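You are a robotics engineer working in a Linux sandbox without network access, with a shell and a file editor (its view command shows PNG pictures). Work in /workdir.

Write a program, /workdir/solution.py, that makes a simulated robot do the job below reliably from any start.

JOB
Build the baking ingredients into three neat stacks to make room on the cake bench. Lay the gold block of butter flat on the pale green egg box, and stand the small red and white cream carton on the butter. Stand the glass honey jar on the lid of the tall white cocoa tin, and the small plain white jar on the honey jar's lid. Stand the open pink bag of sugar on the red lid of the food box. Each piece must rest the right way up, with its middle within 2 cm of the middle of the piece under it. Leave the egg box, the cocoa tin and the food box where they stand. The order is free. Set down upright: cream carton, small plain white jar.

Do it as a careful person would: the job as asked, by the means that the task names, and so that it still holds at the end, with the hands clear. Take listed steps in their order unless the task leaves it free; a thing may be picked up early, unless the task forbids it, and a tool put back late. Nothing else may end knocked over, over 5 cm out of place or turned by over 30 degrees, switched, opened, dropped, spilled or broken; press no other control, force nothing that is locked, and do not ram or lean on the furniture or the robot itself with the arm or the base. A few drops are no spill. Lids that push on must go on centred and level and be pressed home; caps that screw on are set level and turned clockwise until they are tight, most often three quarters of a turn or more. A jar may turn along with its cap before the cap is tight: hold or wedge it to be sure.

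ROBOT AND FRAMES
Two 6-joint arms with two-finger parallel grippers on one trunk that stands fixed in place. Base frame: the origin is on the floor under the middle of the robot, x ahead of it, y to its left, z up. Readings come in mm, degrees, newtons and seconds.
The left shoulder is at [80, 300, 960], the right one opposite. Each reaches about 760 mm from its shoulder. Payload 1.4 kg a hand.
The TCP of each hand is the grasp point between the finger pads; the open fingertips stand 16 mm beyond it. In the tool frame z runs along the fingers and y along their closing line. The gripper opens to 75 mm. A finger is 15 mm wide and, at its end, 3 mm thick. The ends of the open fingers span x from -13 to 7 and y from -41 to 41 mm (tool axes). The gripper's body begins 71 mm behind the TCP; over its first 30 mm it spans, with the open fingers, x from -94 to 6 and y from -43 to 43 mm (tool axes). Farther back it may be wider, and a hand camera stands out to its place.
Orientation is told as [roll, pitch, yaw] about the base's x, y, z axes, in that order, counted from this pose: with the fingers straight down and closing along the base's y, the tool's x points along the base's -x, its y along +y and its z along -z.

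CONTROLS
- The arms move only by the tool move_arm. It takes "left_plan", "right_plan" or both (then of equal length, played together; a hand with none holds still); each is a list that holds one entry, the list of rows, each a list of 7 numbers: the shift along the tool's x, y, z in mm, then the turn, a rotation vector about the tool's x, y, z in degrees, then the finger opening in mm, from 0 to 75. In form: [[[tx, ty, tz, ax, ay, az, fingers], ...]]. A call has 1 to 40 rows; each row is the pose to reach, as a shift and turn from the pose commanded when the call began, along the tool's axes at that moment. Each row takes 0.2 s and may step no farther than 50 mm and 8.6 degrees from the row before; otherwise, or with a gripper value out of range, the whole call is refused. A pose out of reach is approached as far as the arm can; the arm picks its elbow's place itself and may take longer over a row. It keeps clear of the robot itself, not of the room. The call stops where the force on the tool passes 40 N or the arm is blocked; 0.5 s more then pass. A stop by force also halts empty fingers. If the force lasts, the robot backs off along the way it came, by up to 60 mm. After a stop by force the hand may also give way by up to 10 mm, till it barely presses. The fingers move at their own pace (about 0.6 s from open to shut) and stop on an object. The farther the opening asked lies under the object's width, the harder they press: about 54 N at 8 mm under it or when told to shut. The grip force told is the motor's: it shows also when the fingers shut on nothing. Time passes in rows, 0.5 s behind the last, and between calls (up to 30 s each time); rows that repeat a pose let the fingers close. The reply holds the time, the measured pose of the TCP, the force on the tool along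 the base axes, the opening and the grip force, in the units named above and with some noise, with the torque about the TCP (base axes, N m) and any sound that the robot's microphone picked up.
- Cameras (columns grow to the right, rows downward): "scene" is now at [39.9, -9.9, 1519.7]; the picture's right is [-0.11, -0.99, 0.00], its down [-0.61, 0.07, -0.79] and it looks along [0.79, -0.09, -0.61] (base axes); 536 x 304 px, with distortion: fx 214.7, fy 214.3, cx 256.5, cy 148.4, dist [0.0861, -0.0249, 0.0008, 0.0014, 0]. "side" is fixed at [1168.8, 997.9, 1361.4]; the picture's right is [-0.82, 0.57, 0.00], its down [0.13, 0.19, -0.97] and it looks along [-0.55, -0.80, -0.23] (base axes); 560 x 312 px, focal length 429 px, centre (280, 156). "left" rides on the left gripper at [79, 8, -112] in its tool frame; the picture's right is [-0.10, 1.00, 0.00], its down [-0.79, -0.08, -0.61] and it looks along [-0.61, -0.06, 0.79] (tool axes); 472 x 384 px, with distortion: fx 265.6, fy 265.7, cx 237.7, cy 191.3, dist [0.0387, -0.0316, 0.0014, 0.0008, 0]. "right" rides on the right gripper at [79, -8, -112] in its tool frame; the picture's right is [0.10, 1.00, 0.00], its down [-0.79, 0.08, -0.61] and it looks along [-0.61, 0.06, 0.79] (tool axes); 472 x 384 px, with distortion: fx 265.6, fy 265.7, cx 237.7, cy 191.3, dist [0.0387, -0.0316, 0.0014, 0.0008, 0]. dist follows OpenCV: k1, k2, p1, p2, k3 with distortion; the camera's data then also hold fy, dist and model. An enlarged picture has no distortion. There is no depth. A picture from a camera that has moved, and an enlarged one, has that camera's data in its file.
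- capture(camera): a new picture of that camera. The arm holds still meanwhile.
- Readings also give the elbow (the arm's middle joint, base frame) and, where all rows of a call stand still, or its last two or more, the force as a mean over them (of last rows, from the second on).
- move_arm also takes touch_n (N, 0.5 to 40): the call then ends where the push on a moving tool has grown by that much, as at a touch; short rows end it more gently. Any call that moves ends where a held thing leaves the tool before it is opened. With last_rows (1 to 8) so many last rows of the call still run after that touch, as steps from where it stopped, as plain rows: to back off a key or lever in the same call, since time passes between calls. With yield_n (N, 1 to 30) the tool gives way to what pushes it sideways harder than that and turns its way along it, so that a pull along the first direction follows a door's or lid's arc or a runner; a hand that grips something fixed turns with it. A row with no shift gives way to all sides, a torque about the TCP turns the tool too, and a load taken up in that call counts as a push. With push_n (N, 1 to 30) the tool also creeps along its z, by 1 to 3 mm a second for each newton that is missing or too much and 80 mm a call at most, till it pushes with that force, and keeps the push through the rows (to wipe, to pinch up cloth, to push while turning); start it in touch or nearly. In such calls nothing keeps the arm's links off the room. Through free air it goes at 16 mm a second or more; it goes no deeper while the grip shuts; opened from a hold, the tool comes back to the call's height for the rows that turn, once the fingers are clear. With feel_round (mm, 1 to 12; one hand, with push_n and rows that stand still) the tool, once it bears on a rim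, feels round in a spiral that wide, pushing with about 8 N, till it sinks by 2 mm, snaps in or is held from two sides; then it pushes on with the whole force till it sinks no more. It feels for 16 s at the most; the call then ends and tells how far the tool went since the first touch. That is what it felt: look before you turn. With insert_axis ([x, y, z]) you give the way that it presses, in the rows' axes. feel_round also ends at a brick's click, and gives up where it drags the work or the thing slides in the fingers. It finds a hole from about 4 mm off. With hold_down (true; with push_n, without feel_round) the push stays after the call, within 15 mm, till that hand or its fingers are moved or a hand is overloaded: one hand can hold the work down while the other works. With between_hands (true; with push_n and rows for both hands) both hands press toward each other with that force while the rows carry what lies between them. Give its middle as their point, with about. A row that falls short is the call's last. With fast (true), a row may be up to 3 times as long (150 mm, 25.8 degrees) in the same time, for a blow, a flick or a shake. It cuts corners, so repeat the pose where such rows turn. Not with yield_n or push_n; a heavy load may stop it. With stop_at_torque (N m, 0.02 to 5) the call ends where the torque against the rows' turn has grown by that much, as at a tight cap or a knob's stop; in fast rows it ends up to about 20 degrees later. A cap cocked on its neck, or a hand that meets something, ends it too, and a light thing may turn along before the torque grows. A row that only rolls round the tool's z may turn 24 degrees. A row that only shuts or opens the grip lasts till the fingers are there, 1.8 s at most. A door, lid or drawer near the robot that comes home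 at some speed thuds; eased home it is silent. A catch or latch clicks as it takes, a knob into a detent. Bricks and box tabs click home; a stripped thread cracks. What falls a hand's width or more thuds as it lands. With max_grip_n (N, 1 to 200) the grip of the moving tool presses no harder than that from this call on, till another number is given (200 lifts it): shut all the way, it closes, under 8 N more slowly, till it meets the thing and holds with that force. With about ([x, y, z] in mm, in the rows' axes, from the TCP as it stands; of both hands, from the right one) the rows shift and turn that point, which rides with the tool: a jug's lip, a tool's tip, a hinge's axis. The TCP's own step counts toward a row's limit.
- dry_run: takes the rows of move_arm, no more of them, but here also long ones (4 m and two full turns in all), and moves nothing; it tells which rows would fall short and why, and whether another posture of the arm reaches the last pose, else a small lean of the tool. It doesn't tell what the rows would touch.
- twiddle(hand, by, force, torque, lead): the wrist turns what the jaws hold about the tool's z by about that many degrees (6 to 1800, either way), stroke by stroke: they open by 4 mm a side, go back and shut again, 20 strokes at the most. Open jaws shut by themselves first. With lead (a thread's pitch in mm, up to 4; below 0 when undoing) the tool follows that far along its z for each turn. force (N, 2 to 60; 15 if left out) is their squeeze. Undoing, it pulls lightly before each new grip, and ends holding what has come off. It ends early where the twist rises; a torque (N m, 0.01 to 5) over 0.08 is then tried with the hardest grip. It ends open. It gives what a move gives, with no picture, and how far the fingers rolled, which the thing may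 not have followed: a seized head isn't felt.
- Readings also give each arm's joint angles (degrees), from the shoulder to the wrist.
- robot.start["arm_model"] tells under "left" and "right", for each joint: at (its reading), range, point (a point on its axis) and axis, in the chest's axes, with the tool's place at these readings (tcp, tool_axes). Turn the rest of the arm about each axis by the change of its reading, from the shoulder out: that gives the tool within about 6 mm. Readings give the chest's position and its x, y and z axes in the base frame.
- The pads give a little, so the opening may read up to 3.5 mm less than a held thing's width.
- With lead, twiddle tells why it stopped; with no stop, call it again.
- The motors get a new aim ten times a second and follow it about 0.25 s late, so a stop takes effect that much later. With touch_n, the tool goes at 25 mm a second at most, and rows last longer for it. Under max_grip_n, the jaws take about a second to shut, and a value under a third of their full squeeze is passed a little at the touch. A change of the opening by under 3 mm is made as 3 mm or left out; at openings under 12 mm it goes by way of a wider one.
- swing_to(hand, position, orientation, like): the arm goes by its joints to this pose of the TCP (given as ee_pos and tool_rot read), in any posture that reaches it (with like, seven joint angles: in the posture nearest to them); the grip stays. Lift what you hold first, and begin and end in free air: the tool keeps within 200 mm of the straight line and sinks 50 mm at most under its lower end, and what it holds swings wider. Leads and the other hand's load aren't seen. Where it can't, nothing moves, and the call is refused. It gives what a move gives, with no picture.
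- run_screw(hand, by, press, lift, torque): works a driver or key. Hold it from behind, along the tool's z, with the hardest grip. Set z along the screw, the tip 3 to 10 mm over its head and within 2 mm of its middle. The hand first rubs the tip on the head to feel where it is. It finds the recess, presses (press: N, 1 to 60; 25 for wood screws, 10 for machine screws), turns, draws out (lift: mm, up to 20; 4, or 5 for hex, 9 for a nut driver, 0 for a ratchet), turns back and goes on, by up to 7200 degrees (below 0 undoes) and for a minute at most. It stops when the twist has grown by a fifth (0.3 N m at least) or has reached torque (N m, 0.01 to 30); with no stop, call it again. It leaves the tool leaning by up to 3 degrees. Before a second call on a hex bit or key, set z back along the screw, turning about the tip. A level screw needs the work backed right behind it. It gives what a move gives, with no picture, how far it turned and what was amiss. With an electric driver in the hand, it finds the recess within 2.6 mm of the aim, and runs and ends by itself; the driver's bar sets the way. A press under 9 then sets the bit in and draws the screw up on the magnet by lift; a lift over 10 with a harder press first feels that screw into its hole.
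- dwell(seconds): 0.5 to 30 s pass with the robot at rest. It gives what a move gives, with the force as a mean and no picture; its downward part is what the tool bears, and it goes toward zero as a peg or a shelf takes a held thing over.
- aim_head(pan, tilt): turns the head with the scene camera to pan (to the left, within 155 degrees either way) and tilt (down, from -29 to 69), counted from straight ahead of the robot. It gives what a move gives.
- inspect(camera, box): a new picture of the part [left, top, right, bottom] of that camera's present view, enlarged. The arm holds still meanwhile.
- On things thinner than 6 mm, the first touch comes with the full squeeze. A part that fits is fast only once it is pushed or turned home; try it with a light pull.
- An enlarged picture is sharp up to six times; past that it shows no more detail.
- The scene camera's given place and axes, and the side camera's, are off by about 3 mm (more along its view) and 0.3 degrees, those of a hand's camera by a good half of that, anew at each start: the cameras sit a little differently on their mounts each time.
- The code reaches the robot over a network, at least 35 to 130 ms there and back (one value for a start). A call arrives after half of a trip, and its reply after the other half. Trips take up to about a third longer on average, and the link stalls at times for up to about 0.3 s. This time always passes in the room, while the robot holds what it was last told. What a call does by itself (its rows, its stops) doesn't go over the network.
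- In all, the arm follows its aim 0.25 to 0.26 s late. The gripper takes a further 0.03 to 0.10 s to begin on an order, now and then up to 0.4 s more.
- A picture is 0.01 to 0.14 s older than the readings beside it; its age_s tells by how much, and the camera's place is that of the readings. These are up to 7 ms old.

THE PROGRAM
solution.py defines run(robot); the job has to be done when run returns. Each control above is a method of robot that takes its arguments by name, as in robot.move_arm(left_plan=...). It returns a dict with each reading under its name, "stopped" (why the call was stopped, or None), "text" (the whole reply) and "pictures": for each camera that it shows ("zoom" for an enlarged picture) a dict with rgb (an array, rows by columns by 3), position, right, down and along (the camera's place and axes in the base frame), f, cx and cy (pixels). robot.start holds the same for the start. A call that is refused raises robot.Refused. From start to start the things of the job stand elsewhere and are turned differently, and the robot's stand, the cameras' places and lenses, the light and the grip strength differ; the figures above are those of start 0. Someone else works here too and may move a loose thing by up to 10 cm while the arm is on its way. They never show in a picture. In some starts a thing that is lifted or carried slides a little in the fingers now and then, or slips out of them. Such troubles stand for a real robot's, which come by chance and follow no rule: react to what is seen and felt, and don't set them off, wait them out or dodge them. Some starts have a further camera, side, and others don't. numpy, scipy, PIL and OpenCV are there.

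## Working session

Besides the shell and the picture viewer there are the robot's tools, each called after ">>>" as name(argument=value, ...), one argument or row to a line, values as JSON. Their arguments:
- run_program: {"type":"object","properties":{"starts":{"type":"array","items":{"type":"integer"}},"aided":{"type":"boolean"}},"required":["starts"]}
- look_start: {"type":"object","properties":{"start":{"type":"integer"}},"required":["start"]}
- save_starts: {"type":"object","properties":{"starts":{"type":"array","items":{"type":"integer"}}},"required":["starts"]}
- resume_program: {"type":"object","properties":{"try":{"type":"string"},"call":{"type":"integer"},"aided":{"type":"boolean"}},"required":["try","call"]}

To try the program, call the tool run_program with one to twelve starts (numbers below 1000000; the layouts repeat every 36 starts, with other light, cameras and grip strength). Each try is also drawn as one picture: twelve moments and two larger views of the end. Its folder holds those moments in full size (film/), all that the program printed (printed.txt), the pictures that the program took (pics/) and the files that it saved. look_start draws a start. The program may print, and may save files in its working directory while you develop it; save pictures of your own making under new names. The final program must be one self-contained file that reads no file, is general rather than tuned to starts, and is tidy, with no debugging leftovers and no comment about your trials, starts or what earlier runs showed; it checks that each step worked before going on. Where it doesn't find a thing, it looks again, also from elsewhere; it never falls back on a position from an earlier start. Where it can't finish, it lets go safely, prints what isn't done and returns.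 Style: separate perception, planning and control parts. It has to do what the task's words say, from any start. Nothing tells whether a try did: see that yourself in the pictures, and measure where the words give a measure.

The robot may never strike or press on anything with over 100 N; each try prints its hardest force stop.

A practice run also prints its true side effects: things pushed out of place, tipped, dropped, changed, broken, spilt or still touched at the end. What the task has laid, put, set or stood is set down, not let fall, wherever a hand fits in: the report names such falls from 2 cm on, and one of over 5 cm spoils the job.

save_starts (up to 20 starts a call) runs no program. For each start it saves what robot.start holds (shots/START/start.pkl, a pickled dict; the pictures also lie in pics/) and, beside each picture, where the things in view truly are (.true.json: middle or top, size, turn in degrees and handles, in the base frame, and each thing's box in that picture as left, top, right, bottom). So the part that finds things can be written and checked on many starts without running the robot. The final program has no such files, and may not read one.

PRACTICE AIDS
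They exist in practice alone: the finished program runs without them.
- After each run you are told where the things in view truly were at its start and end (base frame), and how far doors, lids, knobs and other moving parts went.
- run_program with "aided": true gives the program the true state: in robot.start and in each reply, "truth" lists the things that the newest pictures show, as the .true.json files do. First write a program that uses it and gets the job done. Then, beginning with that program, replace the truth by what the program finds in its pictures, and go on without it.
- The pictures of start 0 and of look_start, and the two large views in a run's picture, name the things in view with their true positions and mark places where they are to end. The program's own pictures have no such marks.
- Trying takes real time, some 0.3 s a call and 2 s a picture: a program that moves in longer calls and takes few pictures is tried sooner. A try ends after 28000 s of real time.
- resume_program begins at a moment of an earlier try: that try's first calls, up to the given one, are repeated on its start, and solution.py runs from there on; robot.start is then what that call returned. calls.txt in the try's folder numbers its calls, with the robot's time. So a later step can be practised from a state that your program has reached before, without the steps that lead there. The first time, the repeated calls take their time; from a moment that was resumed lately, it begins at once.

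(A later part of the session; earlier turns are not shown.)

```bash
cd /workdir; cat src/10_geometry.py src/20_things.py
```

```text
"""Build the baking ingredients into three stacks.

Parts: geometry, the things, perception, planning, control, the job.
Lengths are in mm and angles in degrees. A stance is the pose of a hand as
(x, y, z, heading, lean, roll): lean 0 points the fingers down, lean 90 points them level
along the heading.
"""
import itertools
from dataclasses import dataclass, field, replace

import cv2
import numpy as np
from scipy.optimize import least_squares
from scipy.spatial.transform import Rotation

SIDES = {"left": 1, "right": -1}


class Trouble(Exception):
    """A step did not work."""


# ======================================================================================
# Geometry
# ======================================================================================

X, Y, Z = np.eye(3)
FINGERS_DOWN = np.diag([-1.0, 1.0, -1.0])


def turn(axis, degrees):
    """Rotation matrices about one unit axis."""
    angle = np.radians(degrees)[..., None, None]
    cross = np.cross(np.eye(3), axis)
    return np.eye(3) + np.sin(angle) * cross + (1 - np.cos(angle)) * (cross @ cross)


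def frame(position, rotation=np.eye(3)):
    position = np.asarray(position, float)
    result = np.zeros(np.broadcast_shapes(position.shape[:-1], rotation.shape[:-2]) + (4, 4))
    result[..., :3, :3], result[..., :3, 3], result[..., 3, 3] = rotation, position, 1
    return result


def nudge(six):
    """The frame of a shift followed by a rotation vector."""
    return frame(six[:3], Rotation.from_rotvec(six[3:], degrees=True).as_matrix())


def six_of(frames):
    turns = Rotation.from_matrix(frames[..., :3, :3]).as_rotvec(degrees=True)
    return np.concatenate([frames[..., :3, 3], turns], axis=-1)


def carry(frames, points):
    """Points given in each of the frames, in the frames' parent."""
    return points @ np.swapaxes(frames[..., :3, :3], -1, -2) + frames[..., None, :3, 3]


def stance_frames(stances):
    stances = np.asarray(stances, float)
    heading, lean, roll = np.moveaxis(stances[..., 3:], -1, 0)
    return frame(stances[..., :3], turn(Z, heading) @ turn(Y, -lean) @ FINGERS_DOWN @ turn(Z, roll))


def direction(degrees):
    return np.stack([np.cos(np.radians(degrees)), np.sin(np.radians(degrees))], axis=-1)


def bearing(vectors):
    return np.degrees(np.arctan2(vectors[..., 1], vectors[..., 0]))


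def wrap(degrees, period=360):
    return (degrees + period / 2) % period - period / 2


def length(vectors):
    return np.linalg.norm(vectors, axis=-1)


def unit(vectors):
    return vectors / np.maximum(length(vectors), 1e-9)[..., None]


class Kinematics:
    """One arm as its motors see it: a turning pillar, three hinges in a plane, and a wrist."""

    def __init__(self, model, chest):
        used = [i for i, (low, high) in enumerate(model["range"]) if high > low]
        self.used = used
        self.at = np.array(model["at"])[used]
        self.limits = np.array(model["range"])[used]
        self.points = carry(chest, np.array(model["point"])[used])
        self.axes = unit(np.array(model["axis"])[used] @ chest[:3, :3].T)
        tool_axes = Rotation.from_matrix(np.array(model["tool_axes"]).T).as_matrix()
        self.tool = chest @ frame(model["tcp"], tool_axes)

        pillar, shoulder, elbow, wrist, swing, roll = self.points
        crossing = swing + self.axes[4] * ((roll - swing) @ self.axes[4])
        self.pillar = pillar[:2]
        self.shoulder = np.array([shoulder[2], length(shoulder[:2] - self.pillar)])
        self.crossing = carry(np.linalg.inv(self.tool), crossing[None])
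        self.links = length(np.diff([shoulder, elbow, wrist, crossing], axis=0))
        self.signs = np.sign([self.axes[0, 2], 1, 1, 1, -self.axes[4] @ self.tool[:3, 0],
                              -self.axes[5] @ self.tool[:3, 2]])
        self.zero = self.at - self.signs * self._angles(self.tool)[0]

    def _chain(self, joints):
        """How each link has moved from the model's posture."""
        moves = []
        for i, (point, axis) in enumerate(zip(self.points, self.axes)):
            rotation = turn(axis, joints[..., i] - self.at[i])
            moves.append(frame(point - rotation @ point, rotation))
        return list(itertools.accumulate(moves, np.matmul))

    def forward(self, joints):
        return self._chain(joints)[-1] @ self.tool

    def skeleton(self, joints):
        """Where the joints are."""
        return np.concatenate([carry(link, point[None]) for link, point in zip(self._chain(joints), self.points)], -2)

    def rises(self, joints):
        """By how many mm each joint raises the tool for a degree."""
        return (self.forward(joints[..., None, :] + np.eye(6) / 2) - self.forward(joints[..., None, :] - np.eye(6) / 2))[..., 2, 3]

    def inverse(self, frames):
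        """Joint angles, and by how many mm the arm could stretch further."""
        angles, slack = self._angles(frames)
        return self.zero + self.signs * angles, slack

    def _angles(self, frames):
        upper, fore, link = self.links
        crossing = carry(frames, self.crossing)[..., 0, :]
        out = crossing[..., :2] - self.pillar
        yaw = bearing(out)
        hand = turn(Z, -yaw) @ frames[..., :3, :3] @ FINGERS_DOWN
        pitch = bearing(hand[..., [2, 0], 2])
        swing = -np.degrees(np.arcsin(np.clip(hand[..., 1, 2], -1, 1)))
        roll = bearing(hand[..., 1, [1, 0]])
        span = np.stack([crossing[..., 2], length(out)], -1) + link * direction(pitch) - self.shoulder
        reach = length(span)

        def corner(a, b, opposite):
            return np.degrees(np.arccos(np.clip((a * a + b * b - opposite ** 2) / (2 * a * b), -1, 1)))

        lift = bearing(span) - corner(upper, reach, fore)
        bend = 180 - corner(upper, fore, reach)
        return np.stack([yaw, lift, bend, pitch - lift - bend, swing, roll], -1), upper + fore - reach


class ArmModel:
    """The kinematics with what the motors miss: joint errors, a shift, droop, the camera's seat."""

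    SPREAD = np.array([0.6, 0.5, 0.6, 2.8, 1.5, 2.0,  # joint offsets
                       0.5, 0.5, 0.5, 0.5, 0.5, 0.5,  # their growth over 100 degrees
                       12.0, 6.0, 4.0,                # shift of the whole arm
                       1.2, 1.2, 2.2, 0.17, 0.17, 0.17,  # seat of the hand camera
                       0.12])                         # droop of the wrist
    DROOP = 0.5
    PLAY = np.array([0.17, 0.03, 0.02, 0.03, 0.08, 0.06])

    def __init__(self, kinematics, errors=np.zeros(22)):
        self.kinematics = kinematics
        self.offsets, self.growth, self.shift = errors[:6], errors[6:12] / 100, errors[12:15]
        self.camera_seat, self.droop = nudge(errors[15:21]), self.DROOP + errors[21]

    def _offsets(self, joints, frames):
        lever = np.sum(frames[..., :2, 2] * unit(frames[..., :2, 3] - self.kinematics.pillar), axis=-1)
        return self.offsets + self.growth * (joints - self.kinematics.at) + self.droop * lever[..., None] * np.eye(6)[3]

    def correction(self, joints, play):
        """The frame that takes read poses to true ones in this posture."""
        read = self.kinematics.forward(joints)
        true = frame(self.shift) @ self.kinematics.forward(joints + play + self._offsets(joints, read))
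        return true @ np.linalg.inv(read)

    def solve(self, frames):
        """The readings of the joints that truly put the tool there, and the room that is left."""
        joints, slack = self.kinematics.inverse(frame(-self.shift) @ frames)
        joints = joints - self._offsets(joints, frames)
        low, high = self.kinematics.limits.T
        to_limit = np.minimum(joints - low, high - joints).min(axis=-1)
        return joints, np.minimum(slack, 3 * to_limit)


# ======================================================================================
# The things
# ======================================================================================

COUNTER_Z, COUNTER_THICKNESS = 910.0, 30.0
WELL_CENTRED = 13.0


@dataclass(frozen=True, eq=False)
class Kind:
    """A thing as level outlines from foot to top, and the ways in which it may be held."""

    name: str
    rings: tuple          # (height, half length, half width, corner radius, colour up to the next ring)
    symmetry: float       # the turn after which it looks the same; 0 if round
    label: tuple = ()     # half length and half width of a label on top
    weight: float = 0.0   # newtons, roughly
    squeeze: float = 0.0
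    grip_heights: tuple = ()
    grip_backs: tuple = (0,)

    @property
    def outlines(self):
        return np.array([ring[:4] for ring in self.rings], float)

    @property
    def height(self):
        return self.rings[-1][0]

    @property
    def footprint(self):
        return self.outlines[np.argmax(self.outlines[:, 2]), 1:]

    def width_at(self, height):
        return 2 * np.interp(height, self.outlines[:, 0], self.outlines[:, 2])


def round_rings(*rings):
    return tuple((height, radius, radius, radius, colour) for height, radius, colour in rings)


BUTTER = Kind("butter", ((0, 49.5, 30, 2, "gold"), (39.5, 49.5, 30, 2, "gold")), 180,
              weight=2.4, squeeze=30, grip_heights=(22, 26), grip_backs=(0, 10, 20))
EGG_BOX = Kind("egg box", ((0, 62, 38, 18, None), (34, 72, 47, 10, None), (34.1, 78, 53, 1, "green"),
                           (36, 78, 53, 1, "green"), (36.1, 76, 52, 12, "green"), (64, 71.5, 47.5, 14, "green"),
                           (70, 64.5, 40.5, 10, "green")), 180, label=(58, 35))
CARTON = Kind("cream carton", ((0, 27.5, 27.5, 2, "print"), (123.5, 27.5, 27.5, 2, "red"),
                               (123.6, 12.5, 12.5, 12.5, "gold"), (136, 12.5, 12.5, 12.5, "gold")), 90,
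              weight=3.5, squeeze=40, grip_heights=(75, 90, 100))
COCOA_TIN = Kind("cocoa tin", round_rings((0, 38.5, "white"), (111.5, 38.5, "gold"), (111.6, 41.5, "gold"),
                                          (128.5, 41.5, "gold")), 0)
HONEY_JAR = Kind("honey jar", round_rings((0, 32, "amber"), (5, 34, "glass"), (53, 34, "amber"), (67, 34, "amber"),
                                          (84, 27, "gold"), (84.1, 29.5, "gold"), (98, 29.5, "gold")), 0,
                 weight=4.5, squeeze=50, grip_heights=(50, 58))
SMALL_JAR = Kind("small jar", round_rings((0, 25.5, "white"), (57, 25.5, "white"), (57.1, 29, "white"),
                                          (70, 29, "plain")), 0,
                 weight=1.0, squeeze=35, grip_heights=(35, 45, 61))
FOOD_BOX = Kind("food box", ((0, 74, 38, 15, None), (50, 78, 42, 18, "red"), (50.1, 84, 48.5, 28, "red"),
                             (64, 84, 48.5, 28, "red"), (68, 80, 44.5, 24, "red")), 180)
SUGAR = Kind("bag of sugar", ((0, 43.5, 30, 12, "pink"), (15, 45, 32, 12, "pink"), (90, 45, 32, 12, "pink"),
                              (136, 43.5, 29, 14, "white")), 180,
             weight=6.0, squeeze=50, grip_heights=(75, 85, 95), grip_backs=(0, 10, 18))

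KINDS = (FOOD_BOX, EGG_BOX, CARTON, SUGAR, BUTTER, COCOA_TIN, HONEY_JAR, SMALL_JAR)
RESTS_ON = {SUGAR: FOOD_BOX, BUTTER: EGG_BOX, CARTON: BUTTER, HONEY_JAR: COCOA_TIN, SMALL_JAR: HONEY_JAR}


def outline_distance(points, half_length, half_width, corner):
    """Signed distance from a rectangle with rounded corners."""
    u = np.abs(points[..., 0]) - half_length + corner
    v = np.abs(points[..., 1]) - half_width + corner
    return np.hypot(np.maximum(u, 0), np.maximum(v, 0)) + np.minimum(np.maximum(u, v), 0) - corner


def outline_points(half_length, half_width, corner, per_side=5, per_corner=9):
    """Points round a rectangle with rounded corners, anticlockwise."""
    signs = np.array([[1, 1], [-1, 1], [-1, -1], [1, -1]])
    centres = signs * [half_length - corner + 0.01, half_width - corner + 0.01]
    arcs = [centre + corner * direction(90 * i + np.linspace(0, 90, per_corner)) for i, centre in enumerate(centres)]
    sides = [np.linspace(arcs[i][-1], arcs[(i + 1) % 4][0], per_side + 1)[1:-1] for i in range(4)]
    return np.concatenate([part for pair in zip(arcs, sides) for part in pair])


@dataclass(frozen=True, eq=False)
class Thing:
    """A thing and the frame of the middle of its foot."""

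    kind: Kind
    pose: np.ndarray

    @staticmethod
    def standing(kind, xy, yaw, foot=COUNTER_Z):
        return Thing(kind, frame([xy[0], xy[1], foot], turn(Z, yaw)))

    @property
    def xy(self):
        return self.pose[:2, 3]

    @property
    def yaw(self):
        return float(bearing(self.pose[:2, 0]))

    @property
    def foot(self):
        return self.pose[2, 3]

    @property
    def top(self):
        return self.foot + self.kind.height

    @property
    def middle(self):
        return self.pose[:3, 3] + self.pose[:3, 2] * self.kind.height / 2

    def local(self, points):
        return (points - self.pose[:3, 3]) @ self.pose[:3, :3]

    def contains(self, points, depth):
        points = self.local(points)
        height, outlines = points[..., 2], self.kind.outlines
        sizes = (np.interp(height, outlines[:, 0], outlines[:, i]) for i in (1, 2, 3))
        return (outline_distance(points, *sizes) < -depth) & (height > depth) & (height < self.kind.height - depth)

    def distance(self, points):
        """Distance from the upright prism round the thing."""
        points = self.local(points)
        beside = outline_distance(points, *self.kind.footprint)
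        beyond = np.abs(points[..., 2] - self.kind.height / 2) - self.kind.height / 2
        return np.hypot(np.maximum(beside, 0), np.maximum(beyond, 0)) + np.minimum(np.maximum(beside, beyond), 0)


@dataclass
class Bench:
    """What is known of the counter: its front edge as x = edge[0] + edge[1] * y, and the things on it."""

    edge: np.ndarray
    things: dict = field(default_factory=dict)

    def depth(self, points):
        """How far behind the front edge."""
        return points[..., 0] - self.edge[0] - self.edge[1] * points[..., 1]

    def distance(self, points):
        """Distance from the counter or the nearest thing."""
        counter = np.hypot(np.minimum(self.depth(points), 0), np.maximum(points[..., 2] - COUNTER_Z, 0))
        return np.min([counter] + [thing.distance(points) for thing in self.things.values()], axis=0)

    def others(self, *kinds):
        return [thing for kind, thing in self.things.items() if kind not in kinds]

    def with_thing(self, thing):
        return Bench(self.edge, {**self.things, thing.kind: thing})

    def without(self, *kinds):
        return Bench(self.edge, {thing.kind: thing for thing in self.others(*kinds)})

    def off_centre(self, kind):
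        """How far a piece is from the middle of what it belongs on; infinite if it is not on it."""
        piece, support = self.things.get(kind), self.things.get(RESTS_ON[kind])
        if piece is None or support is None or abs(piece.foot - support.top) > 8:
            return np.inf
        return length(piece.xy - support.xy)

    def is_stacked(self, kind):
        """Whether a thing is a stack's base, or stands well on the finished part of its stack."""
        if kind not in RESTS_ON:
            return kind in self.things
        return self.off_centre(kind) < WELL_CENTRED and self.is_stacked(RESTS_ON[kind])

    def is_covered(self, kind):
        thing = self.things[kind]
        return any(thing.distance(other.pose[:3, 3]) < 8 and other.foot > thing.foot + 20 for other in self.others(kind))
```

```bash
cd /workdir; cat src/60_planning.py src/55_eyes.py
```

```text
# ======================================================================================
# Planning: the room that an arm takes
# ======================================================================================

WIDE_OPEN, STANDOFF, LIFT = 75.0, 80.0, 30.0

# Spheres as (x, y, z, radius) in the left tool's frame; a finger's y counts from its pad.
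FINGER = np.array([(x, y, z, radius) for xs, y, z, radius in (
    ((-11, 5), 1.5, 14, 2.5), ((-14, 5), 3.5, 0, 4), ((-25, -10, 2), 6, -20, 6.5),
    ((-55, -25, 0), 12, -45, 12), ((-78, -50, -25, -2), 24, -65, 13)) for x in xs])
PALM = np.array([(x, y, -75, 17) for x in (-78, -45, -10) for y in (-30, 0, 30)]
                + [(-44, 0, -110, 30), (-44, 0, -150, 30), (15, 0, -120, 8), (35, 0, -120, 8), (55, 4, -120, 8),
                   (85, 8, -120, 18)])
ARM_SHARES = np.array([np.interp(np.arange(6), [at - 1, at, at + 1], [0, 1, 0])
                       for at in np.r_[1:3:1 / 6, 3, 3.5]])
ARM_RADIUS = 45.0


def arm_spheres(model, frames, joints, opening=WIDE_OPEN):
    """Centres and radii of spheres that cover an arm and its hand."""
    finger = FINGER + [0, opening / 2, 0, 0]
    hand = np.concatenate([finger, finger * [1, -1, 1, 1], PALM * [1, np.sign(model.kinematics.pillar[1]), 1, 1]])
    arm = ARM_SHARES @ model.kinematics.skeleton(joints) + model.shift
    return np.concatenate([carry(frames, hand[:, :3]), arm], -2), np.r_[hand[:, 3], [ARM_RADIUS] * len(ARM_SHARES)]


def hull_points(thing):
    outline = outline_points(*thing.kind.footprint, 3, 3)
    return carry(thing.pose, np.array([(x, y, z) for x, y in outline for z in (0, thing.kind.height / 2)]))


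def margins(model, stances, bench, load=None):
    """For each stance the gap to the bench and its things, the reach to spare, and the joints.

    A load is a thing placed in the tool's frame.
    """
    frames = stance_frames(stances)
    joints, room = model.solve(frames)
    gaps, fine = np.zeros(room.shape), room > 0
    centres, radii = arm_spheres(model, frames[fine], joints[fine])
    if load is not None:
        centres = np.concatenate([centres, carry(frames[fine], hull_points(load))], -2)
        radii = np.pad(radii, (0, centres.shape[-2] - len(radii)))
    gaps[fine] = (bench.distance(centres) - radii).min(axis=-1)
    return gaps, room, joints


def shifted(stances, back=0.0, up=0.0):
    """Stances drawn back along the fingers and raised."""
    return stances + np.pad(up * Z - back * stance_frames(stances)[..., :3, 2], [(0, 0)] * (np.ndim(stances) - 1) + [(0, 3)])


def on_side(side, stances):
    """Stances of the left hand, mirrored for the right one."""
    return np.array(stances, float) * np.array([1, SIDES[side]])[[0, 1, 0, 1, 0, 1]]


def stance_distance(a, b):
    return np.maximum(length(b[..., :3] - a[..., :3]), 5.5 * length(b[..., 3:] - a[..., 3:]))


PARKED = (130, 520, 1030, 60, 10, 0)
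SIGHTING_STANCES = ((270, 280, 1070, 25, 50, 90), (260, 180, 1250, -30, 65, 90), (490, 200, 1170, -40, 70, 90),
                    (380, 250, 1130, -10, 30, 0), (520, 170, 1145, -45, 52, -90), (480, 280, 1200, 15, 45, -70),
                    (440, 380, 1210, 0, 75, -95))


# ======================================================================================
# Planning: grips and their order
# ======================================================================================

LEANS = np.r_[0:40:10, 40:101:5]
HEADINGS = np.arange(-102.0, 103, 6)
LEAST_GAP, LEAST_ROOM = 3.0, 8.0


@dataclass(frozen=True, eq=False)
class Move:
    """One piece taken from where it stands to a goal, by one hand."""

    side: str
    piece: Thing
    goal: Thing
    grip: np.ndarray  # height over the piece's foot, distance back from its middle, lean
    pick: np.ndarray
    place: np.ndarray
    cost: float


def grip_stances(foot, grips, headings):
    """Stances for each grip and heading at a piece with its foot at this point."""
    height, back, lean, heading = np.broadcast_arrays(*grips.T[..., None], headings)
    xy = foot[:2] - back[..., None] * direction(heading)
    return np.stack([xy[..., 0], xy[..., 1], foot[2] + height, heading, lean, 0 * lean], -1)


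def grips_for(kind):
    """The grips at which the palm and the camera stay clear of the piece."""
    grips = np.array(list(itertools.product(kind.grip_heights, kind.grip_backs, LEANS)), float)
    piece = Thing(kind, np.eye(4))
    palms = carry(stance_frames(grip_stances(np.zeros(3), grips, 0)[:, 0]), PALM[:, :3])
    return grips[(piece.distance(palms) - PALM[:, 3]).min(axis=-1) > 5]


def grip_costs(model, stances, bench):
    """How hard it is to come to each stance along the fingers and to lift from it; infinite if it can't be done."""
    gap, room, joints = margins(model, stances, bench)
    for back, up in ((0, LIFT), (STANDOFF, 0), (STANDOFF * 0.6, 0), (STANDOFF * 0.3, 0)):
        fine = (gap > LEAST_GAP) & (room > LEAST_ROOM)
        more_gap, more_room, _ = margins(model, shifted(stances[fine], back, up), bench)
        gap[fine], room[fine] = np.minimum(gap[fine], more_gap), np.minimum(room[fine], more_room)
    costs = (np.maximum(15 - gap, 0) / 4) ** 2 + (np.maximum(40 - room, 0) / 14) ** 2
    costs += ((joints[..., 4] - 90) / 35) ** 2 + (joints[..., 5] / 60) ** 2
    return np.where((gap > LEAST_GAP) & (room > LEAST_ROOM), costs, np.inf)


def best_stances(model, foot, grips, headings, bench):
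    """For each grip its best stance at a foot point, and the cost of that."""
    stances = grip_stances(foot, grips, headings)
    costs = grip_costs(model, stances, bench)
    best = np.arange(len(grips)), np.argmin(costs, axis=1)
    return stances[best], costs[best]


def top_middle(thing):
    return np.r_[thing.xy, thing.top]


class Planner:
    """Chooses the hand, the grip and the order, and sets pieces aside where that is needed."""

    TIGHT = 14.0  # the cost above which a detour is weighed up

    def __init__(self, models):
        self.models = models

    def picks(self, bench, kind):
        """The ways to take a piece: for each hand its grips, their stances and their costs."""
        piece, grips = bench.things[kind], grips_for(kind)
        headings = wrap(piece.yaw + np.arange(0, 360, kind.symmetry)) if kind.symmetry else HEADINGS
        result = {}
        for side, model in self.models.items():
            stances, costs = best_stances(model, piece.pose[:3, 3], grips, headings, bench.without(kind))
            costs += (grips[:, 1] / 14) ** 2 + ((grips[:, 0] - kind.grip_heights[0]) / 15) ** 2
            fine = np.isfinite(costs)
            if fine.any():
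                result[side] = grips[fine], stances[fine], costs[fine]
        return result

    def move(self, bench, kind, foot, picks=None):
        """The best way to bring a piece's foot to a point, or None."""
        moves = []
        for side, (grips, stances, costs) in (self.picks(bench, kind) if picks is None else picks).items():
            places, more = best_stances(self.models[side], foot, grips, HEADINGS, bench.without(kind))
            i = np.argmin(costs + more)
            goal = Thing.standing(kind, foot, places[i, 3], foot[2])
            moves.append(Move(side, bench.things[kind], goal, grips[i], stances[i], places[i], costs[i] + more[i]))
        return min((move for move in moves if np.isfinite(move.cost)), key=lambda move: move.cost, default=None)

    def stacking(self, bench, kind):
        return self.move(bench, kind, top_middle(bench.things[RESTS_ON[kind]]))

    @staticmethod
    def due(bench):
        """The pieces that are free to be put on a support that is ready for them."""
        return [kind for kind, support in RESTS_ON.items()
                if kind in bench.things and not bench.is_stacked(kind) and not bench.is_covered(kind)
                and bench.is_stacked(support)]

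    def sequence(self, bench):
        """The cheapest of the longest rows of stacking moves."""
        rows = {frozenset(): (0.0, [], bench)}
        for _ in RESTS_ON:
            longer = {}
            for done, (cost, moves, state) in rows.items():
                for move in filter(None, (self.stacking(state, kind) for kind in self.due(state))):
                    key = done | {move.piece.kind}
                    if cost + move.cost < longer.get(key, [np.inf])[0]:
                        longer[key] = cost + move.cost, moves + [move], state.with_thing(move.goal)
            if not longer:
                break
            rows = longer
        return min(rows.values(), key=lambda row: row[0])[1]

    def detour(self, bench, wanted):
        """The cheapest move that sets a piece aside so that a wanted one can be stacked, and the cost of both."""
        options = []
        for kind in RESTS_ON:
            if kind not in bench.things or bench.is_stacked(kind) or bench.is_covered(kind):
                continue
            picks, rest = self.picks(bench, kind), bench.without(kind)
            helped = [other for other in wanted if other is kind or self.stacking(rest, other)]
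            if not picks or not helped:
                continue
            for move in filter(None, (self.move(bench, kind, spot, picks) for spot in free_spots(bench, kind))):
                for after in filter(None, (self.stacking(bench.with_thing(move.goal), other) for other in helped)):
                    options.append((move.cost + after.cost + length(move.goal.xy - move.piece.xy) / 150, move))
        return min(options, key=lambda option: option[0], default=(np.inf, None))

    def next_move(self, bench):
        moves = self.sequence(bench)
        if not moves:
            return self.detour(bench, self.due(bench))[1]
        if moves[0].cost > self.TIGHT:
            cost, detour = self.detour(bench, [moves[0].piece.kind])
            if cost < moves[0].cost - 4:
                return detour
        return moves[0]


def free_spots(bench, kind):
    """Points on the counter's bare front strip, among the things, with room for a piece."""
    ys = [thing.xy[1] for thing in bench.things.values()]
    radius = length(kind.footprint[:2])
    spots = grid(kind.footprint[0] + np.array([18, 65]), np.arange(min(ys) - 120, max(ys) + 100, 40), COUNTER_Z).reshape(-1, 3)
    spots[:, 0] += bench.edge[0] + bench.edge[1] * spots[:, 1]
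    room = np.min([thing.distance(spots + 10 * Z) for thing in bench.others(kind)], axis=0)
    return spots[(room > radius + 15) & (length(spots[:, :2] - bench.things[kind].xy) > 20)]


# ======================================================================================
# Planning: routes
# ======================================================================================

def leg_costs(model, starts, ends, bench, load, terminals):
    """The cost of straight legs, infinite where they come too near to something. A load is kept low, over the counter."""
    lengths = stance_distance(starts, ends)
    shares = np.linspace(0, 1, int(lengths.max() / 20) + 3)[:, None]
    stances = starts[..., None, :] * (1 - shares) + ends[..., None, :] * shares
    gaps, room, _ = margins(model, stances, bench, load)
    fine = True
    for found, at_terminals in zip((gaps, room), margins(model, terminals, bench, load)):
        eased = at_terminals - 2 + 0.1 * stance_distance(stances[..., None, :], terminals)
        fine &= (found > np.minimum(12, eased.min(axis=-1))).all(axis=-1)
    weights = 1 + (np.maximum(45 - gaps, 0) / 10) ** 2
    if load is not None:
        feet = carry(stance_frames(stances), load.pose[None, :3, 3])[..., 0, :]
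        weights += np.maximum(40 - bench.depth(feet), 0) / 10 + (feet[..., 2] - COUNTER_Z) / 200
    return np.where(fine, lengths * weights.mean(axis=-1), np.inf)


def via_stances(start, goal, level, count=300):
    """Stances to pass through: straight above both ends, and scattered above and before the line between them."""
    random = np.random.default_rng(0)
    above = [shifted(end, up=height) for end in (start, goal) for height in (20, 45, 70, 100, 135, 170)]
    scattered = start + (goal - start) * np.clip(random.uniform(-0.4, 1.4, (count, 1)), 0, 1)
    offsets = random.uniform([-200, -100, 0, -20, -15, 0], [40, 100, 260, 20, 30, 0], (count, 6))
    offsets[:, 4] *= not level
    return np.concatenate([above, scattered + offsets * random.random((count, 1))])


def route(model, start, goal, bench, load=None):
    """Stances that lead to the goal clear of everything; a load stays level."""
    terminals = np.array([start, goal], float)
    vias = via_stances(*terminals, level=load is not None)
    gaps, room, _ = margins(model, vias, bench, load)
    vias = np.concatenate([terminals[:1], vias[(gaps > 12) & (room > 8)][:45]])
    first, last = (leg_costs(model, *legs, bench, load, terminals) for legs in ((start, vias), (vias, goal)))
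    i, j = np.nonzero(np.isfinite(first[:, None] + last))
    costs = first[i] + last[j] + 25 * (np.sign(i) + np.sign(j))
    if len(costs):
        costs += leg_costs(model, vias[i], vias[j], bench, load, terminals)
    if not np.isfinite(costs).any():
        raise Trouble("there is no clear way")
    best = np.argmin(costs)
    return [vias[k] for k in (i[best], j[best]) if k] + [terminals[1]]


# ======================================================================================
# Perception: the cameras
# ======================================================================================

WORK_AREA = np.concatenate([grid(np.arange(340, 901, 20), np.arange(-620, 501, 20), COUNTER_Z).reshape(-1, 3),
                            grid(np.arange(380, 801, 20), np.arange(-460, 461, 20), COUNTER_Z + 140).reshape(-1, 3)])


class RoomCamera:
    """A camera that stays where it is, and enlarges what it is asked to show."""

    DETAIL = 0.9  # mm a pixel

    def __init__(self, robot, name):
        self.robot, self.name = robot, name
        data = robot.start["pictures"][name]
        self.overview = Picture.of(data)
        self.distortion = data.get("dist", (0.0, 0.0))[:2]

    def show(self, points):
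        """One enlarged picture that holds the points, or None if they are out of view."""
        overview = self.overview
        size = np.array(overview.valid.shape[::-1])
        pixels = overview.project(points)
        spread = np.minimum(np.sum(overview.rays(pixels)[:, :2] ** 2, axis=-1, keepdims=True), 2.5)
        pixels += (pixels - overview.centre) * spread * (self.distortion[0] + self.distortion[1] * spread)
        pixels = pixels[np.all((pixels > 0) & (pixels < size), axis=-1)]
        if len(pixels) == 0:
            return None
        zoom = np.clip(length(points.mean(axis=0) - overview.eye) / overview.focal / self.DETAIL, 1, 6)
        low, high = np.maximum(pixels.min(0) - 3, 0), np.minimum(pixels.max(0) + 3, size)
        shapes = size / zoom, size[::-1] / zoom, np.full(2, np.sqrt(size.prod()) / zoom)
        box = np.minimum(min(shapes, key=lambda shape: np.ceil((high - low) / shape / 0.9).prod()), size)
        counts = np.ceil(np.maximum(high - low - box, 0) / box / 0.88).astype(int) + 1
        steps = [np.linspace(a, b, n) if n > 1 else [(a + b) / 2] for a, b, n in zip(low, high - box, counts)]
        corners = np.clip(list(itertools.product(*steps)), 0, size - box)
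        nearest = np.argmin(np.abs((pixels[:, None] - corners - box / 2) / box).max(axis=-1), axis=1)
        tiles = []
        for corner in corners[np.unique(nearest)]:
            reply = self.robot.inspect(camera=self.name, box=[int(round(n)) for n in (*corner, *(corner + box))])
            tiles.append(Picture.of(reply["pictures"]["zoom"]))
        return stitch(tiles)


def around(things, reach):
    """Points on and round the things."""
    ring = np.pad(direction(np.arange(0, 360, 30)), ((0, 0), (0, 1)))
    return np.array([[*thing.xy, z] + point for thing in things for z in (thing.foot, thing.top + 10)
                     for share in (0.4, 1) for point in share * (length(thing.kind.footprint[:2]) + reach) * ring])


class Lookout:
    """Takes the pictures and keeps the bench up to date."""

    FREE_ROWS = 135     # of a hand camera's picture; the gripper fills the rest
    LEAST_BELIEF = 0.06

    def __init__(self, robot, hands):
        self.robot, self.hands = robot, hands
        self.scene = RoomCamera(robot, "scene")
        self.panorama = self.scene.show(WORK_AREA)
        self.bench = Bench(find_edge(self.panorama))
        self.casts = {"scene": colour_cast(self.panorama)}
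        self.beliefs = {}

    def sighting(self, hand):
        picture = Picture.of(self.robot.capture(camera=hand.side)["pictures"][hand.side])
        return Sighting(picture, hand.joints, hand.play)

    def hand_view(self, hand, sighting):
        picture = sighting.true_picture(hand.model)
        valid = picture.valid.copy()
        valid[self.FREE_ROWS:] = False
        return View(replace(picture, valid=valid), self.casts.get(hand.side, np.ones(3)))

    def scene_view(self, points):
        picture = self.scene.show(points)
        for hand in self.hands.values():
            centres, radii = arm_spheres(hand.model, hand.pose, hand.joints, hand.opening)
            picture = picture.without_spheres(centres, radii + 4)
        return View(picture, self.casts["scene"])

    def _places(self, kind):
        """Where a thing may stand: on the counter, or on top of another."""
        places = grid(np.arange(340, 860, 8.0), np.arange(-520, 500, 8.0), COUNTER_Z).reshape(-1, 3)
        places = places[self.bench.depth(places) > 10]
        support = self.bench.things.get(RESTS_ON.get(kind))
        if support is not None:
            on_top = grid(*(np.arange(-half, half + 1, 6) for half in support.kind.footprint[:2]), support.kind.height)
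            places = np.concatenate([places, carry(support.pose, on_top.reshape(-1, 3))])
        return places

    def update(self, kinds, views):
        """Confirm each of these things where it is believed to be, or else search the views for it."""
        doubtful = {}
        for kind in sorted(kinds, key=lambda kind: -self.bench.things[kind].foot if kind in self.bench.things else 0):
            if kind not in self.bench.things:
                doubtful[kind] = None, 0.0
            elif not self.bench.is_covered(kind):
                thing, strength = belief(self.bench.things[kind], views, self.bench.others(kind))
                if strength > 0.7 * self.beliefs[kind]:
                    self.bench = self.bench.with_thing(thing)
                else:
                    doubtful[kind], self.bench = (thing, 1.4 * strength), self.bench.without(kind)
        for kind in (kind for kind in KINDS if kind in doubtful):
            found = find(kind, self._places(kind), views, self.bench.others())
            thing, strength = max(doubtful[kind], found, key=lambda pair: pair[1])
            if strength > self.LEAST_BELIEF:
                self.bench = self.bench.with_thing(thing)
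                self.beliefs.setdefault(kind, strength)

    def survey(self):
        known = self.bench.others()
        self.update(KINDS, [self.scene_view(around(known, 40) if len(known) == len(KINDS) else WORK_AREA)])

    def look_closely(self, hand, kind):
        """Look at one thing with the scene camera and with the hand before it."""
        views = [self.scene_view(around([self.bench.things[kind]], 40)), self.hand_view(hand, self.sighting(hand))]
        self.update([kind], views)
        if kind not in self.bench.things:
            raise Trouble(f"the {kind.name} is no longer where it was")
        return self.bench.things[kind]
```

```bash
cd /workdir; for s in 2 5 7; do echo "=== $s"; grep -n -B3 -A1 "! " runs/011_start$s/log.txt | cut -c1-190 | head -48; done
```

```text
=== 2
62-      truth bag of sugar: [551.0, -85.0, 979.0] -> [547.0, -87.0, 982.0] foot 910.0 yaw 0.0 tilt 4
63-[  92.2 #45]   go 1 10.0 r at[536.8 -85.8 989.3] err[ 4.2  0.8 25.7  1.4 -3.  -0. ] dq[ 0.1 -3.8 -3.1 -7.4  1.2 -0.4] load 6.0 open 59.6 f[  0.4   0.  -11.5]
64-      truth bag of sugar: [547.0, -87.0, 982.0] -> [543.0, -88.0, 982.0] foot 910.0 yaw 1.0 tilt 4
65:      ! stopped stopped in row 2 (right hand): the arm was blocked; the commanded pose is now the measured one
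66-Trouble: the right arm stopped: stopped in row 2 (right hand): the arm was blocked; the commanded pose is now the measured one.
--
93-      truth bag of sugar: [530.0, -109.0, 979.0] -> [526.0, -111.0, 982.0] foot 910.0 yaw 25.0 tilt 4
94-[ 137.3 #69]   go 1 10.0 r at[ 518.5 -113.   992.1] err[ 2.4 -0.2 22.9  1.2 -2.8 -0. ] dq[ 0.1 -3.4 -3.  -8.  -0.   0.5] load 6.0 open 59.6 f[  0.5   0.1 -12.1]
95-      truth bag of sugar: [526.0, -111.0, 982.0] -> [521.0, -112.0, 982.0] foot 910.0 yaw 25.0 tilt 4
96:      ! stopped stopped in row 2 (right hand): the arm was blocked; the commanded pose is now the measured one
97-Trouble: the right arm stopped: stopped in row 2 (right hand): the arm was blocked; the commanded pose is now the measured one.
--
126-      truth bag of sugar: [514.0, -117.0, 979.0] -> [509.0, -119.0, 982.0] foot 910.0 yaw 31.0 tilt 3
127-[ 184.7 #95]   go 1 10.0 r at[ 500.6 -123.3  989.9] err[ 4.8  1.1 25.1  1.2 -3.  -0.4] dq[-0.2 -3.3 -3.3 -5.9 -0.1  0. ] load 6.0 open 59.6 f[  0.9   0.6 -11.7]
128-      truth bag of sugar: [509.0, -119.0, 982.0] -> [506.0, -122.0, 982.0] foot 910.0 yaw 31.0 tilt 4
129:      ! stopped stopped in row 2 (right hand): the arm was blocked; the commanded pose is now the measured one
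130-Trouble: the right arm stopped: stopped in row 2 (right hand): the arm was blocked; the commanded pose is now the measured one.
--
156-      truth bag of sugar: [498.0, -127.0, 982.0] -> [494.0, -129.0, 992.0] foot 920.0 yaw 33.0 tilt 3
157-[ 227.7 #117]   go 1 10.0 r at[ 486.5 -133.5 1001.7] err[ 6.2  2.9 13.3  1.  -2.8  0.2] dq[  0.2  -3.3  -3.6 -10.   -0.7  -0.3] load 8.5 open 59.5 f[  3.4   0.7 -11.8]
158-      truth bag of sugar: [494.0, -129.0, 992.0] -> [489.0, -133.0, 980.0] foot 910.0 yaw 33.0 tilt 1
159:      ! stopped stopped in row 2 (right hand): the arm was blocked; the commanded pose is now the measured one
160-Trouble: the right arm stopped: stopped in row 2 (right hand): the arm was blocked; the commanded pose is now the measured one.
--
197-      truth bag of sugar: [480.0, -136.0, 982.0] -> [484.0, -135.0, 992.0] foot 921.0 yaw 38.0 tilt 3
198-[ 281.6 #149]   go 1 10.0 r at[ 483.7 -134.3 1004.1] err[ 3.3  2.3 10.9  0.4 -1.7  0.4] dq[-0.1 -4.  -3.6 -7.2 -0.5 -0.9] load 8.3 open 59.6 f[ -4.3  -0.2 -13.2]
199-      truth bag of sugar: [484.0, -135.0, 992.0] -> [480.0, -136.0, 981.0] foot 910.0 yaw 37.0 tilt 3
200:      ! stopped stopped in row 2 (right hand): the arm was blocked; the commanded pose is now the measured one
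201-Trouble: the right arm stopped: stopped in row 2 (right hand): the arm was blocked; the commanded pose is now the measured one.
=== 5
24-[  37.5 #18]   go 1 10.0 r at[ 516.4  -99.4 1014.2] err[ 0.6  1.4  0.8  0.1 -0.2  0. ] dq[  0.2  -4.   -4.1 -12.3   2.4  -0.3] load 11.7 open 59.4 f[ -0.7  -0.2 -12. ]
25-[  37.5 #18]  settled r at[ 516.4  -99.4 1014.2] err[ 0.6  1.4  0.8  0.1 -0.2  0. ] dq[  0.2  -4.   -4.1 -12.3   2.4  -0.3] load 11.7 open 59.4 f[ -0.7  -0.2 -12. ]
26-      truth bag of sugar: [526.0, -101.0, 1005.0] -> [640.0, -97.0, 1047.0] foot 974.0 yaw 18.0 tilt 5
27:      ! stopped stopped in row 16 (right hand): the arm was blocked; the commanded pose is now the measured one
28-Trouble: the right arm stopped: stopped in row 16 (right hand): the arm was blocked; the commanded pose is now the measured one.
--
121-[ 166.5 #94]   go 1 10.0 r at[ 666.   -87.4 1081.1] err[ -6.   -1.6 -33.1  -1.6   4.5  -0.2] dq[-0.  -4.7  3.5 -2.6  0.2 -0.5] load 6.0 open 59.7 f[ 7.5  1.6 -4.2]
122-      truth bag of sugar: [660.0, -89.0, 1045.0] -> [656.0, -91.0, 1045.0] foot 973.0 yaw 19.0 tilt 4
123-      truth food box: [673.0, -84.0, 940.0] -> [669.0, -86.0, 940.0] foot 910.0 yaw -89.0 tilt 0
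124:      ! stopped stopped in row 6 (right hand): the arm was blocked; the commanded pose is now the measured one
125-Trouble: the right arm stopped: stopped in row 6 (right hand): the arm was blocked; the commanded pose is now the measured one.
--
148-[ 209.0 #114]   go 1 10.0 r at[ 651.1  -75.4 1048.8] err[-0.1 -0.6 -0.8  0.  -0.1 -0.3] dq[-0.2 -1.8 -2.1 -6.6  0.1 -0.2] load 6.0 open 59.4 f[ 0.4  0.3 -3.3]
149-      truth bag of sugar: [651.0, -77.0, 1045.0] -> [650.0, -77.0, 1048.0] foot 973.0 yaw -5.0 tilt 6
150-[ 210.8 #115]   go 1 10.0 r at[ 650.9  -76.3 1053.5] err[ 0.1  0.3 24.5  1.3 -2.7 -0.4] dq[-0.1 -3.1 -3.6 -6.9  0.4 -0.3] load 6.0 open 59.4 f[-4.8 -1.9 -9.1]
151:      ! stopped stopped in row 2 (right hand): the arm was blocked; the commanded pose is now the measured one
152-Trouble: the right arm stopped: stopped in row 2 (right hand): the arm was blocked; the commanded pose is now the measured one.
--
157-[ 216.8 #119]   go 1 10.0 r at[ 615.6  -74.4 1077.5] err[-4.3  1.8  4.   0.4 -0.4 -0.2] dq[ 0.3 -0.7  0.6 -0.2  0.5  0.4] load 0.0 open 75.0 f[ 3.7  1.6 -0.5]
158-      truth honey jar: [534.0, -218.0, 958.0] -> [533.0, -224.0, 958.0] foot 910.0 yaw 8.0 tilt 0
159-      truth bag of sugar: [649.0, -79.0, 1045.0] -> [601.0, -107.0, 979.0] foot 910.0 yaw 90.0 tilt 0
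160:      ! heard pop
161-[ 224.5 #120]   go 1 42.0 r at[ 131.9 -519.3 1030.5] err[-1.9 -0.7 -0.5  0.6  0.4 -0.2] dq[-0.2  0.6 -0.4  0.5  0.2 -0.2] load 0.0 open 75.0 f[-0.1  1.8 -3.2]
=== 7
81-[ 104.2 #58]   go 1 10.0 r at[ 444.1  -71.9 1016.8] err[-0.1  0.9 -1.8 -0.4  0.3  0.2] dq[  0.2  -3.   -2.4 -10.3   1.2   0.1] load 9.7 open 59.5 f[ 2.1 -0.1 -9.5]
82-[ 104.2 #58]  settled r at[ 444.1  -71.9 1016.8] err[-0.1  0.9 -1.8 -0.4  0.3  0.2] dq[  0.2  -3.   -2.4 -10.3   1.2   0.1] load 9.7 open 59.5 f[ 2.1 -0.1 -9.5]
83-      truth bag of sugar: [444.0, -74.0, 1009.0] -> [594.0, -44.0, 1046.0] foot 974.0 yaw 23.0 tilt 5
84:      ! stopped stopped in row 17 (right hand): the arm was blocked; the commanded pose is now the measured one
85-Trouble: the right arm stopped: stopped in row 17 (right hand): the arm was blocked; the commanded pose is now the measured one.
--
120-      truth bag of sugar: [577.0, -53.0, 1045.0] -> [574.0, -54.0, 1045.0] foot 973.0 yaw 46.0 tilt 3
121-      truth food box: [592.0, -40.0, 940.0] -> [590.0, -41.0, 940.0] foot 910.0 yaw -69.0 tilt 0
122-[ 161.3 #89]   go 1 10.0 r at[ 575.5  -52.8 1054.7] err[ 1.5  0.8 23.3  0.5 -1.7  0.1] dq[ 0.  -3.9 -3.2 -1.5 -0.5 -1. ] load 6.0 open 59.8 f[  0.4  -0.1 -10.6]
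123:      ! stopped stopped in row 2 (right hand): the arm was blocked; the commanded pose is now the measured one
124-Trouble: the right arm stopped: stopped in row 2 (right hand): the arm was blocked; the commanded pose is now the measured one.
--
191-[ 261.7 #141]   go 1 10.0 r at[ 571.7  -54.9 1049.8] err[ 2.3 -0.1 28.2  1.1 -2.8 -0.1] dq[ 0.1 -3.6 -3.7 -5.8 -0.6 -0.2] load 6.0 open 59.8 f[ -0.2   0.2 -10.7]
192-[ 262.7 #142]   go 1 10.0 r at[ 570.6  -55.5 1052.2] err[ 3.4  0.5 25.8  1.2 -3.7 -0.1] dq[-0.  -4.6 -4.9 -8.2 -0.6 -0.4] load 8.6 open 59.8 f[  1.1   0.8 -14.7]
193-      truth bag of sugar: [570.0, -56.0, 1047.0] -> [563.0, -59.0, 1046.0] foot 973.0 yaw 44.0 tilt 4
194:      ! stopped stopped in row 2 (right hand): the arm was blocked; the commanded pose is now the measured one
195-Trouble: the right arm stopped: stopped in row 2 (right hand): the arm was blocked; the commanded pose is now the measured one.
--
229-[ 313.5 #172]   go 1 10.0 r at[ 573.   -53.6 1052.2] err[-1.  -0.4 -4.2 -0.4  1.5 -0.2] dq[ 0.1 -2.7 -0.3 -1.6 -0.1 -0.8] load 6.0 open 60.0 f[ 2.5  1.1 -5.7]
230-      truth bag of sugar: [572.0, -54.0, 1046.0] -> [567.0, -56.0, 1046.0] foot 973.0 yaw 45.0 tilt 4
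231-[ 315.2 #173]   go 1 10.0 r at[ 568.   -55.3 1053.8] err[ 4.   1.3 24.2  0.7 -1.8 -0.2] dq[ 0.  -3.3 -3.  -1.7 -0.1 -0.6] load 6.0 open 59.8 f[  0.2   0.4 -12.5]
232:      ! stopped stopped in row 2 (right hand): the arm was blocked; the commanded pose is now the measured one
233-Trouble: the right arm stopped: stopped in row 2 (right hand): the arm was blocked; the commanded pose is now the measured one.
--
239-      truth food box: [599.0, -35.0, 942.0] -> [591.0, -39.0, 949.0] foot 907.0 yaw -68.0 tilt 16
240-[ 321.4 #177]   go 1 10.0 r at[ 539.6  -69.9 1077.8] err[  3.7 -11.8   3.7  -0.3   0.3  -2.4] dq[-0.7 -0.8 -0.3  1.6  1.5 -0.1] load 0.0 open 74.9 f[3.  2.7 0.4]
241-      truth bag of sugar: [533.0, -72.0, 1041.0] -> [464.0, -148.0, 955.0] foot 910.0 yaw -138.0 tilt 90
242:      ! heard pop
243-[ 330.1 #178]   go 1 42.0 r at[ 138.7 -517.8 1012.6] err[-8.7 -2.2 17.4 -0.9  3.2 -0.7] dq[ 0.4  0.7 -4.6  4.2  3.4  0.4] load 0.0 open 74.6 f[-0.5  2.6 -1.8]
```

```bash
cd /workdir; ls runs/011_start1 runs/011_start1/film | head -40; sed -n 52,62p runs/011_start1/calls.txt | cut -c1-400
```

```text
runs/011_start1:
calls.txt
film
film.png
log.txt
moves.pkl
pics
printed.txt
rec.pkl
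solution.py

runs/011_start1/film:
00_0s.png
01_20s.png
02_37s.png
03_62s.png
04_83s.png
05_109s.png
06_133s.png
07_163s.png
08_188s.png
09_230s.png
10_260s.png
11_302s.png
52 95.4 s move_arm
53 98.2 s move_arm
54 100.0 s move_arm
55 101.0 s move_arm
56 102.0 s move_arm
57 103.0 s move_arm
58 108.8 s move_arm
59 109.8 s move_arm
60 111.4 s move_arm
61 113.6 s move_arm
62 122.0 s move_arm
```

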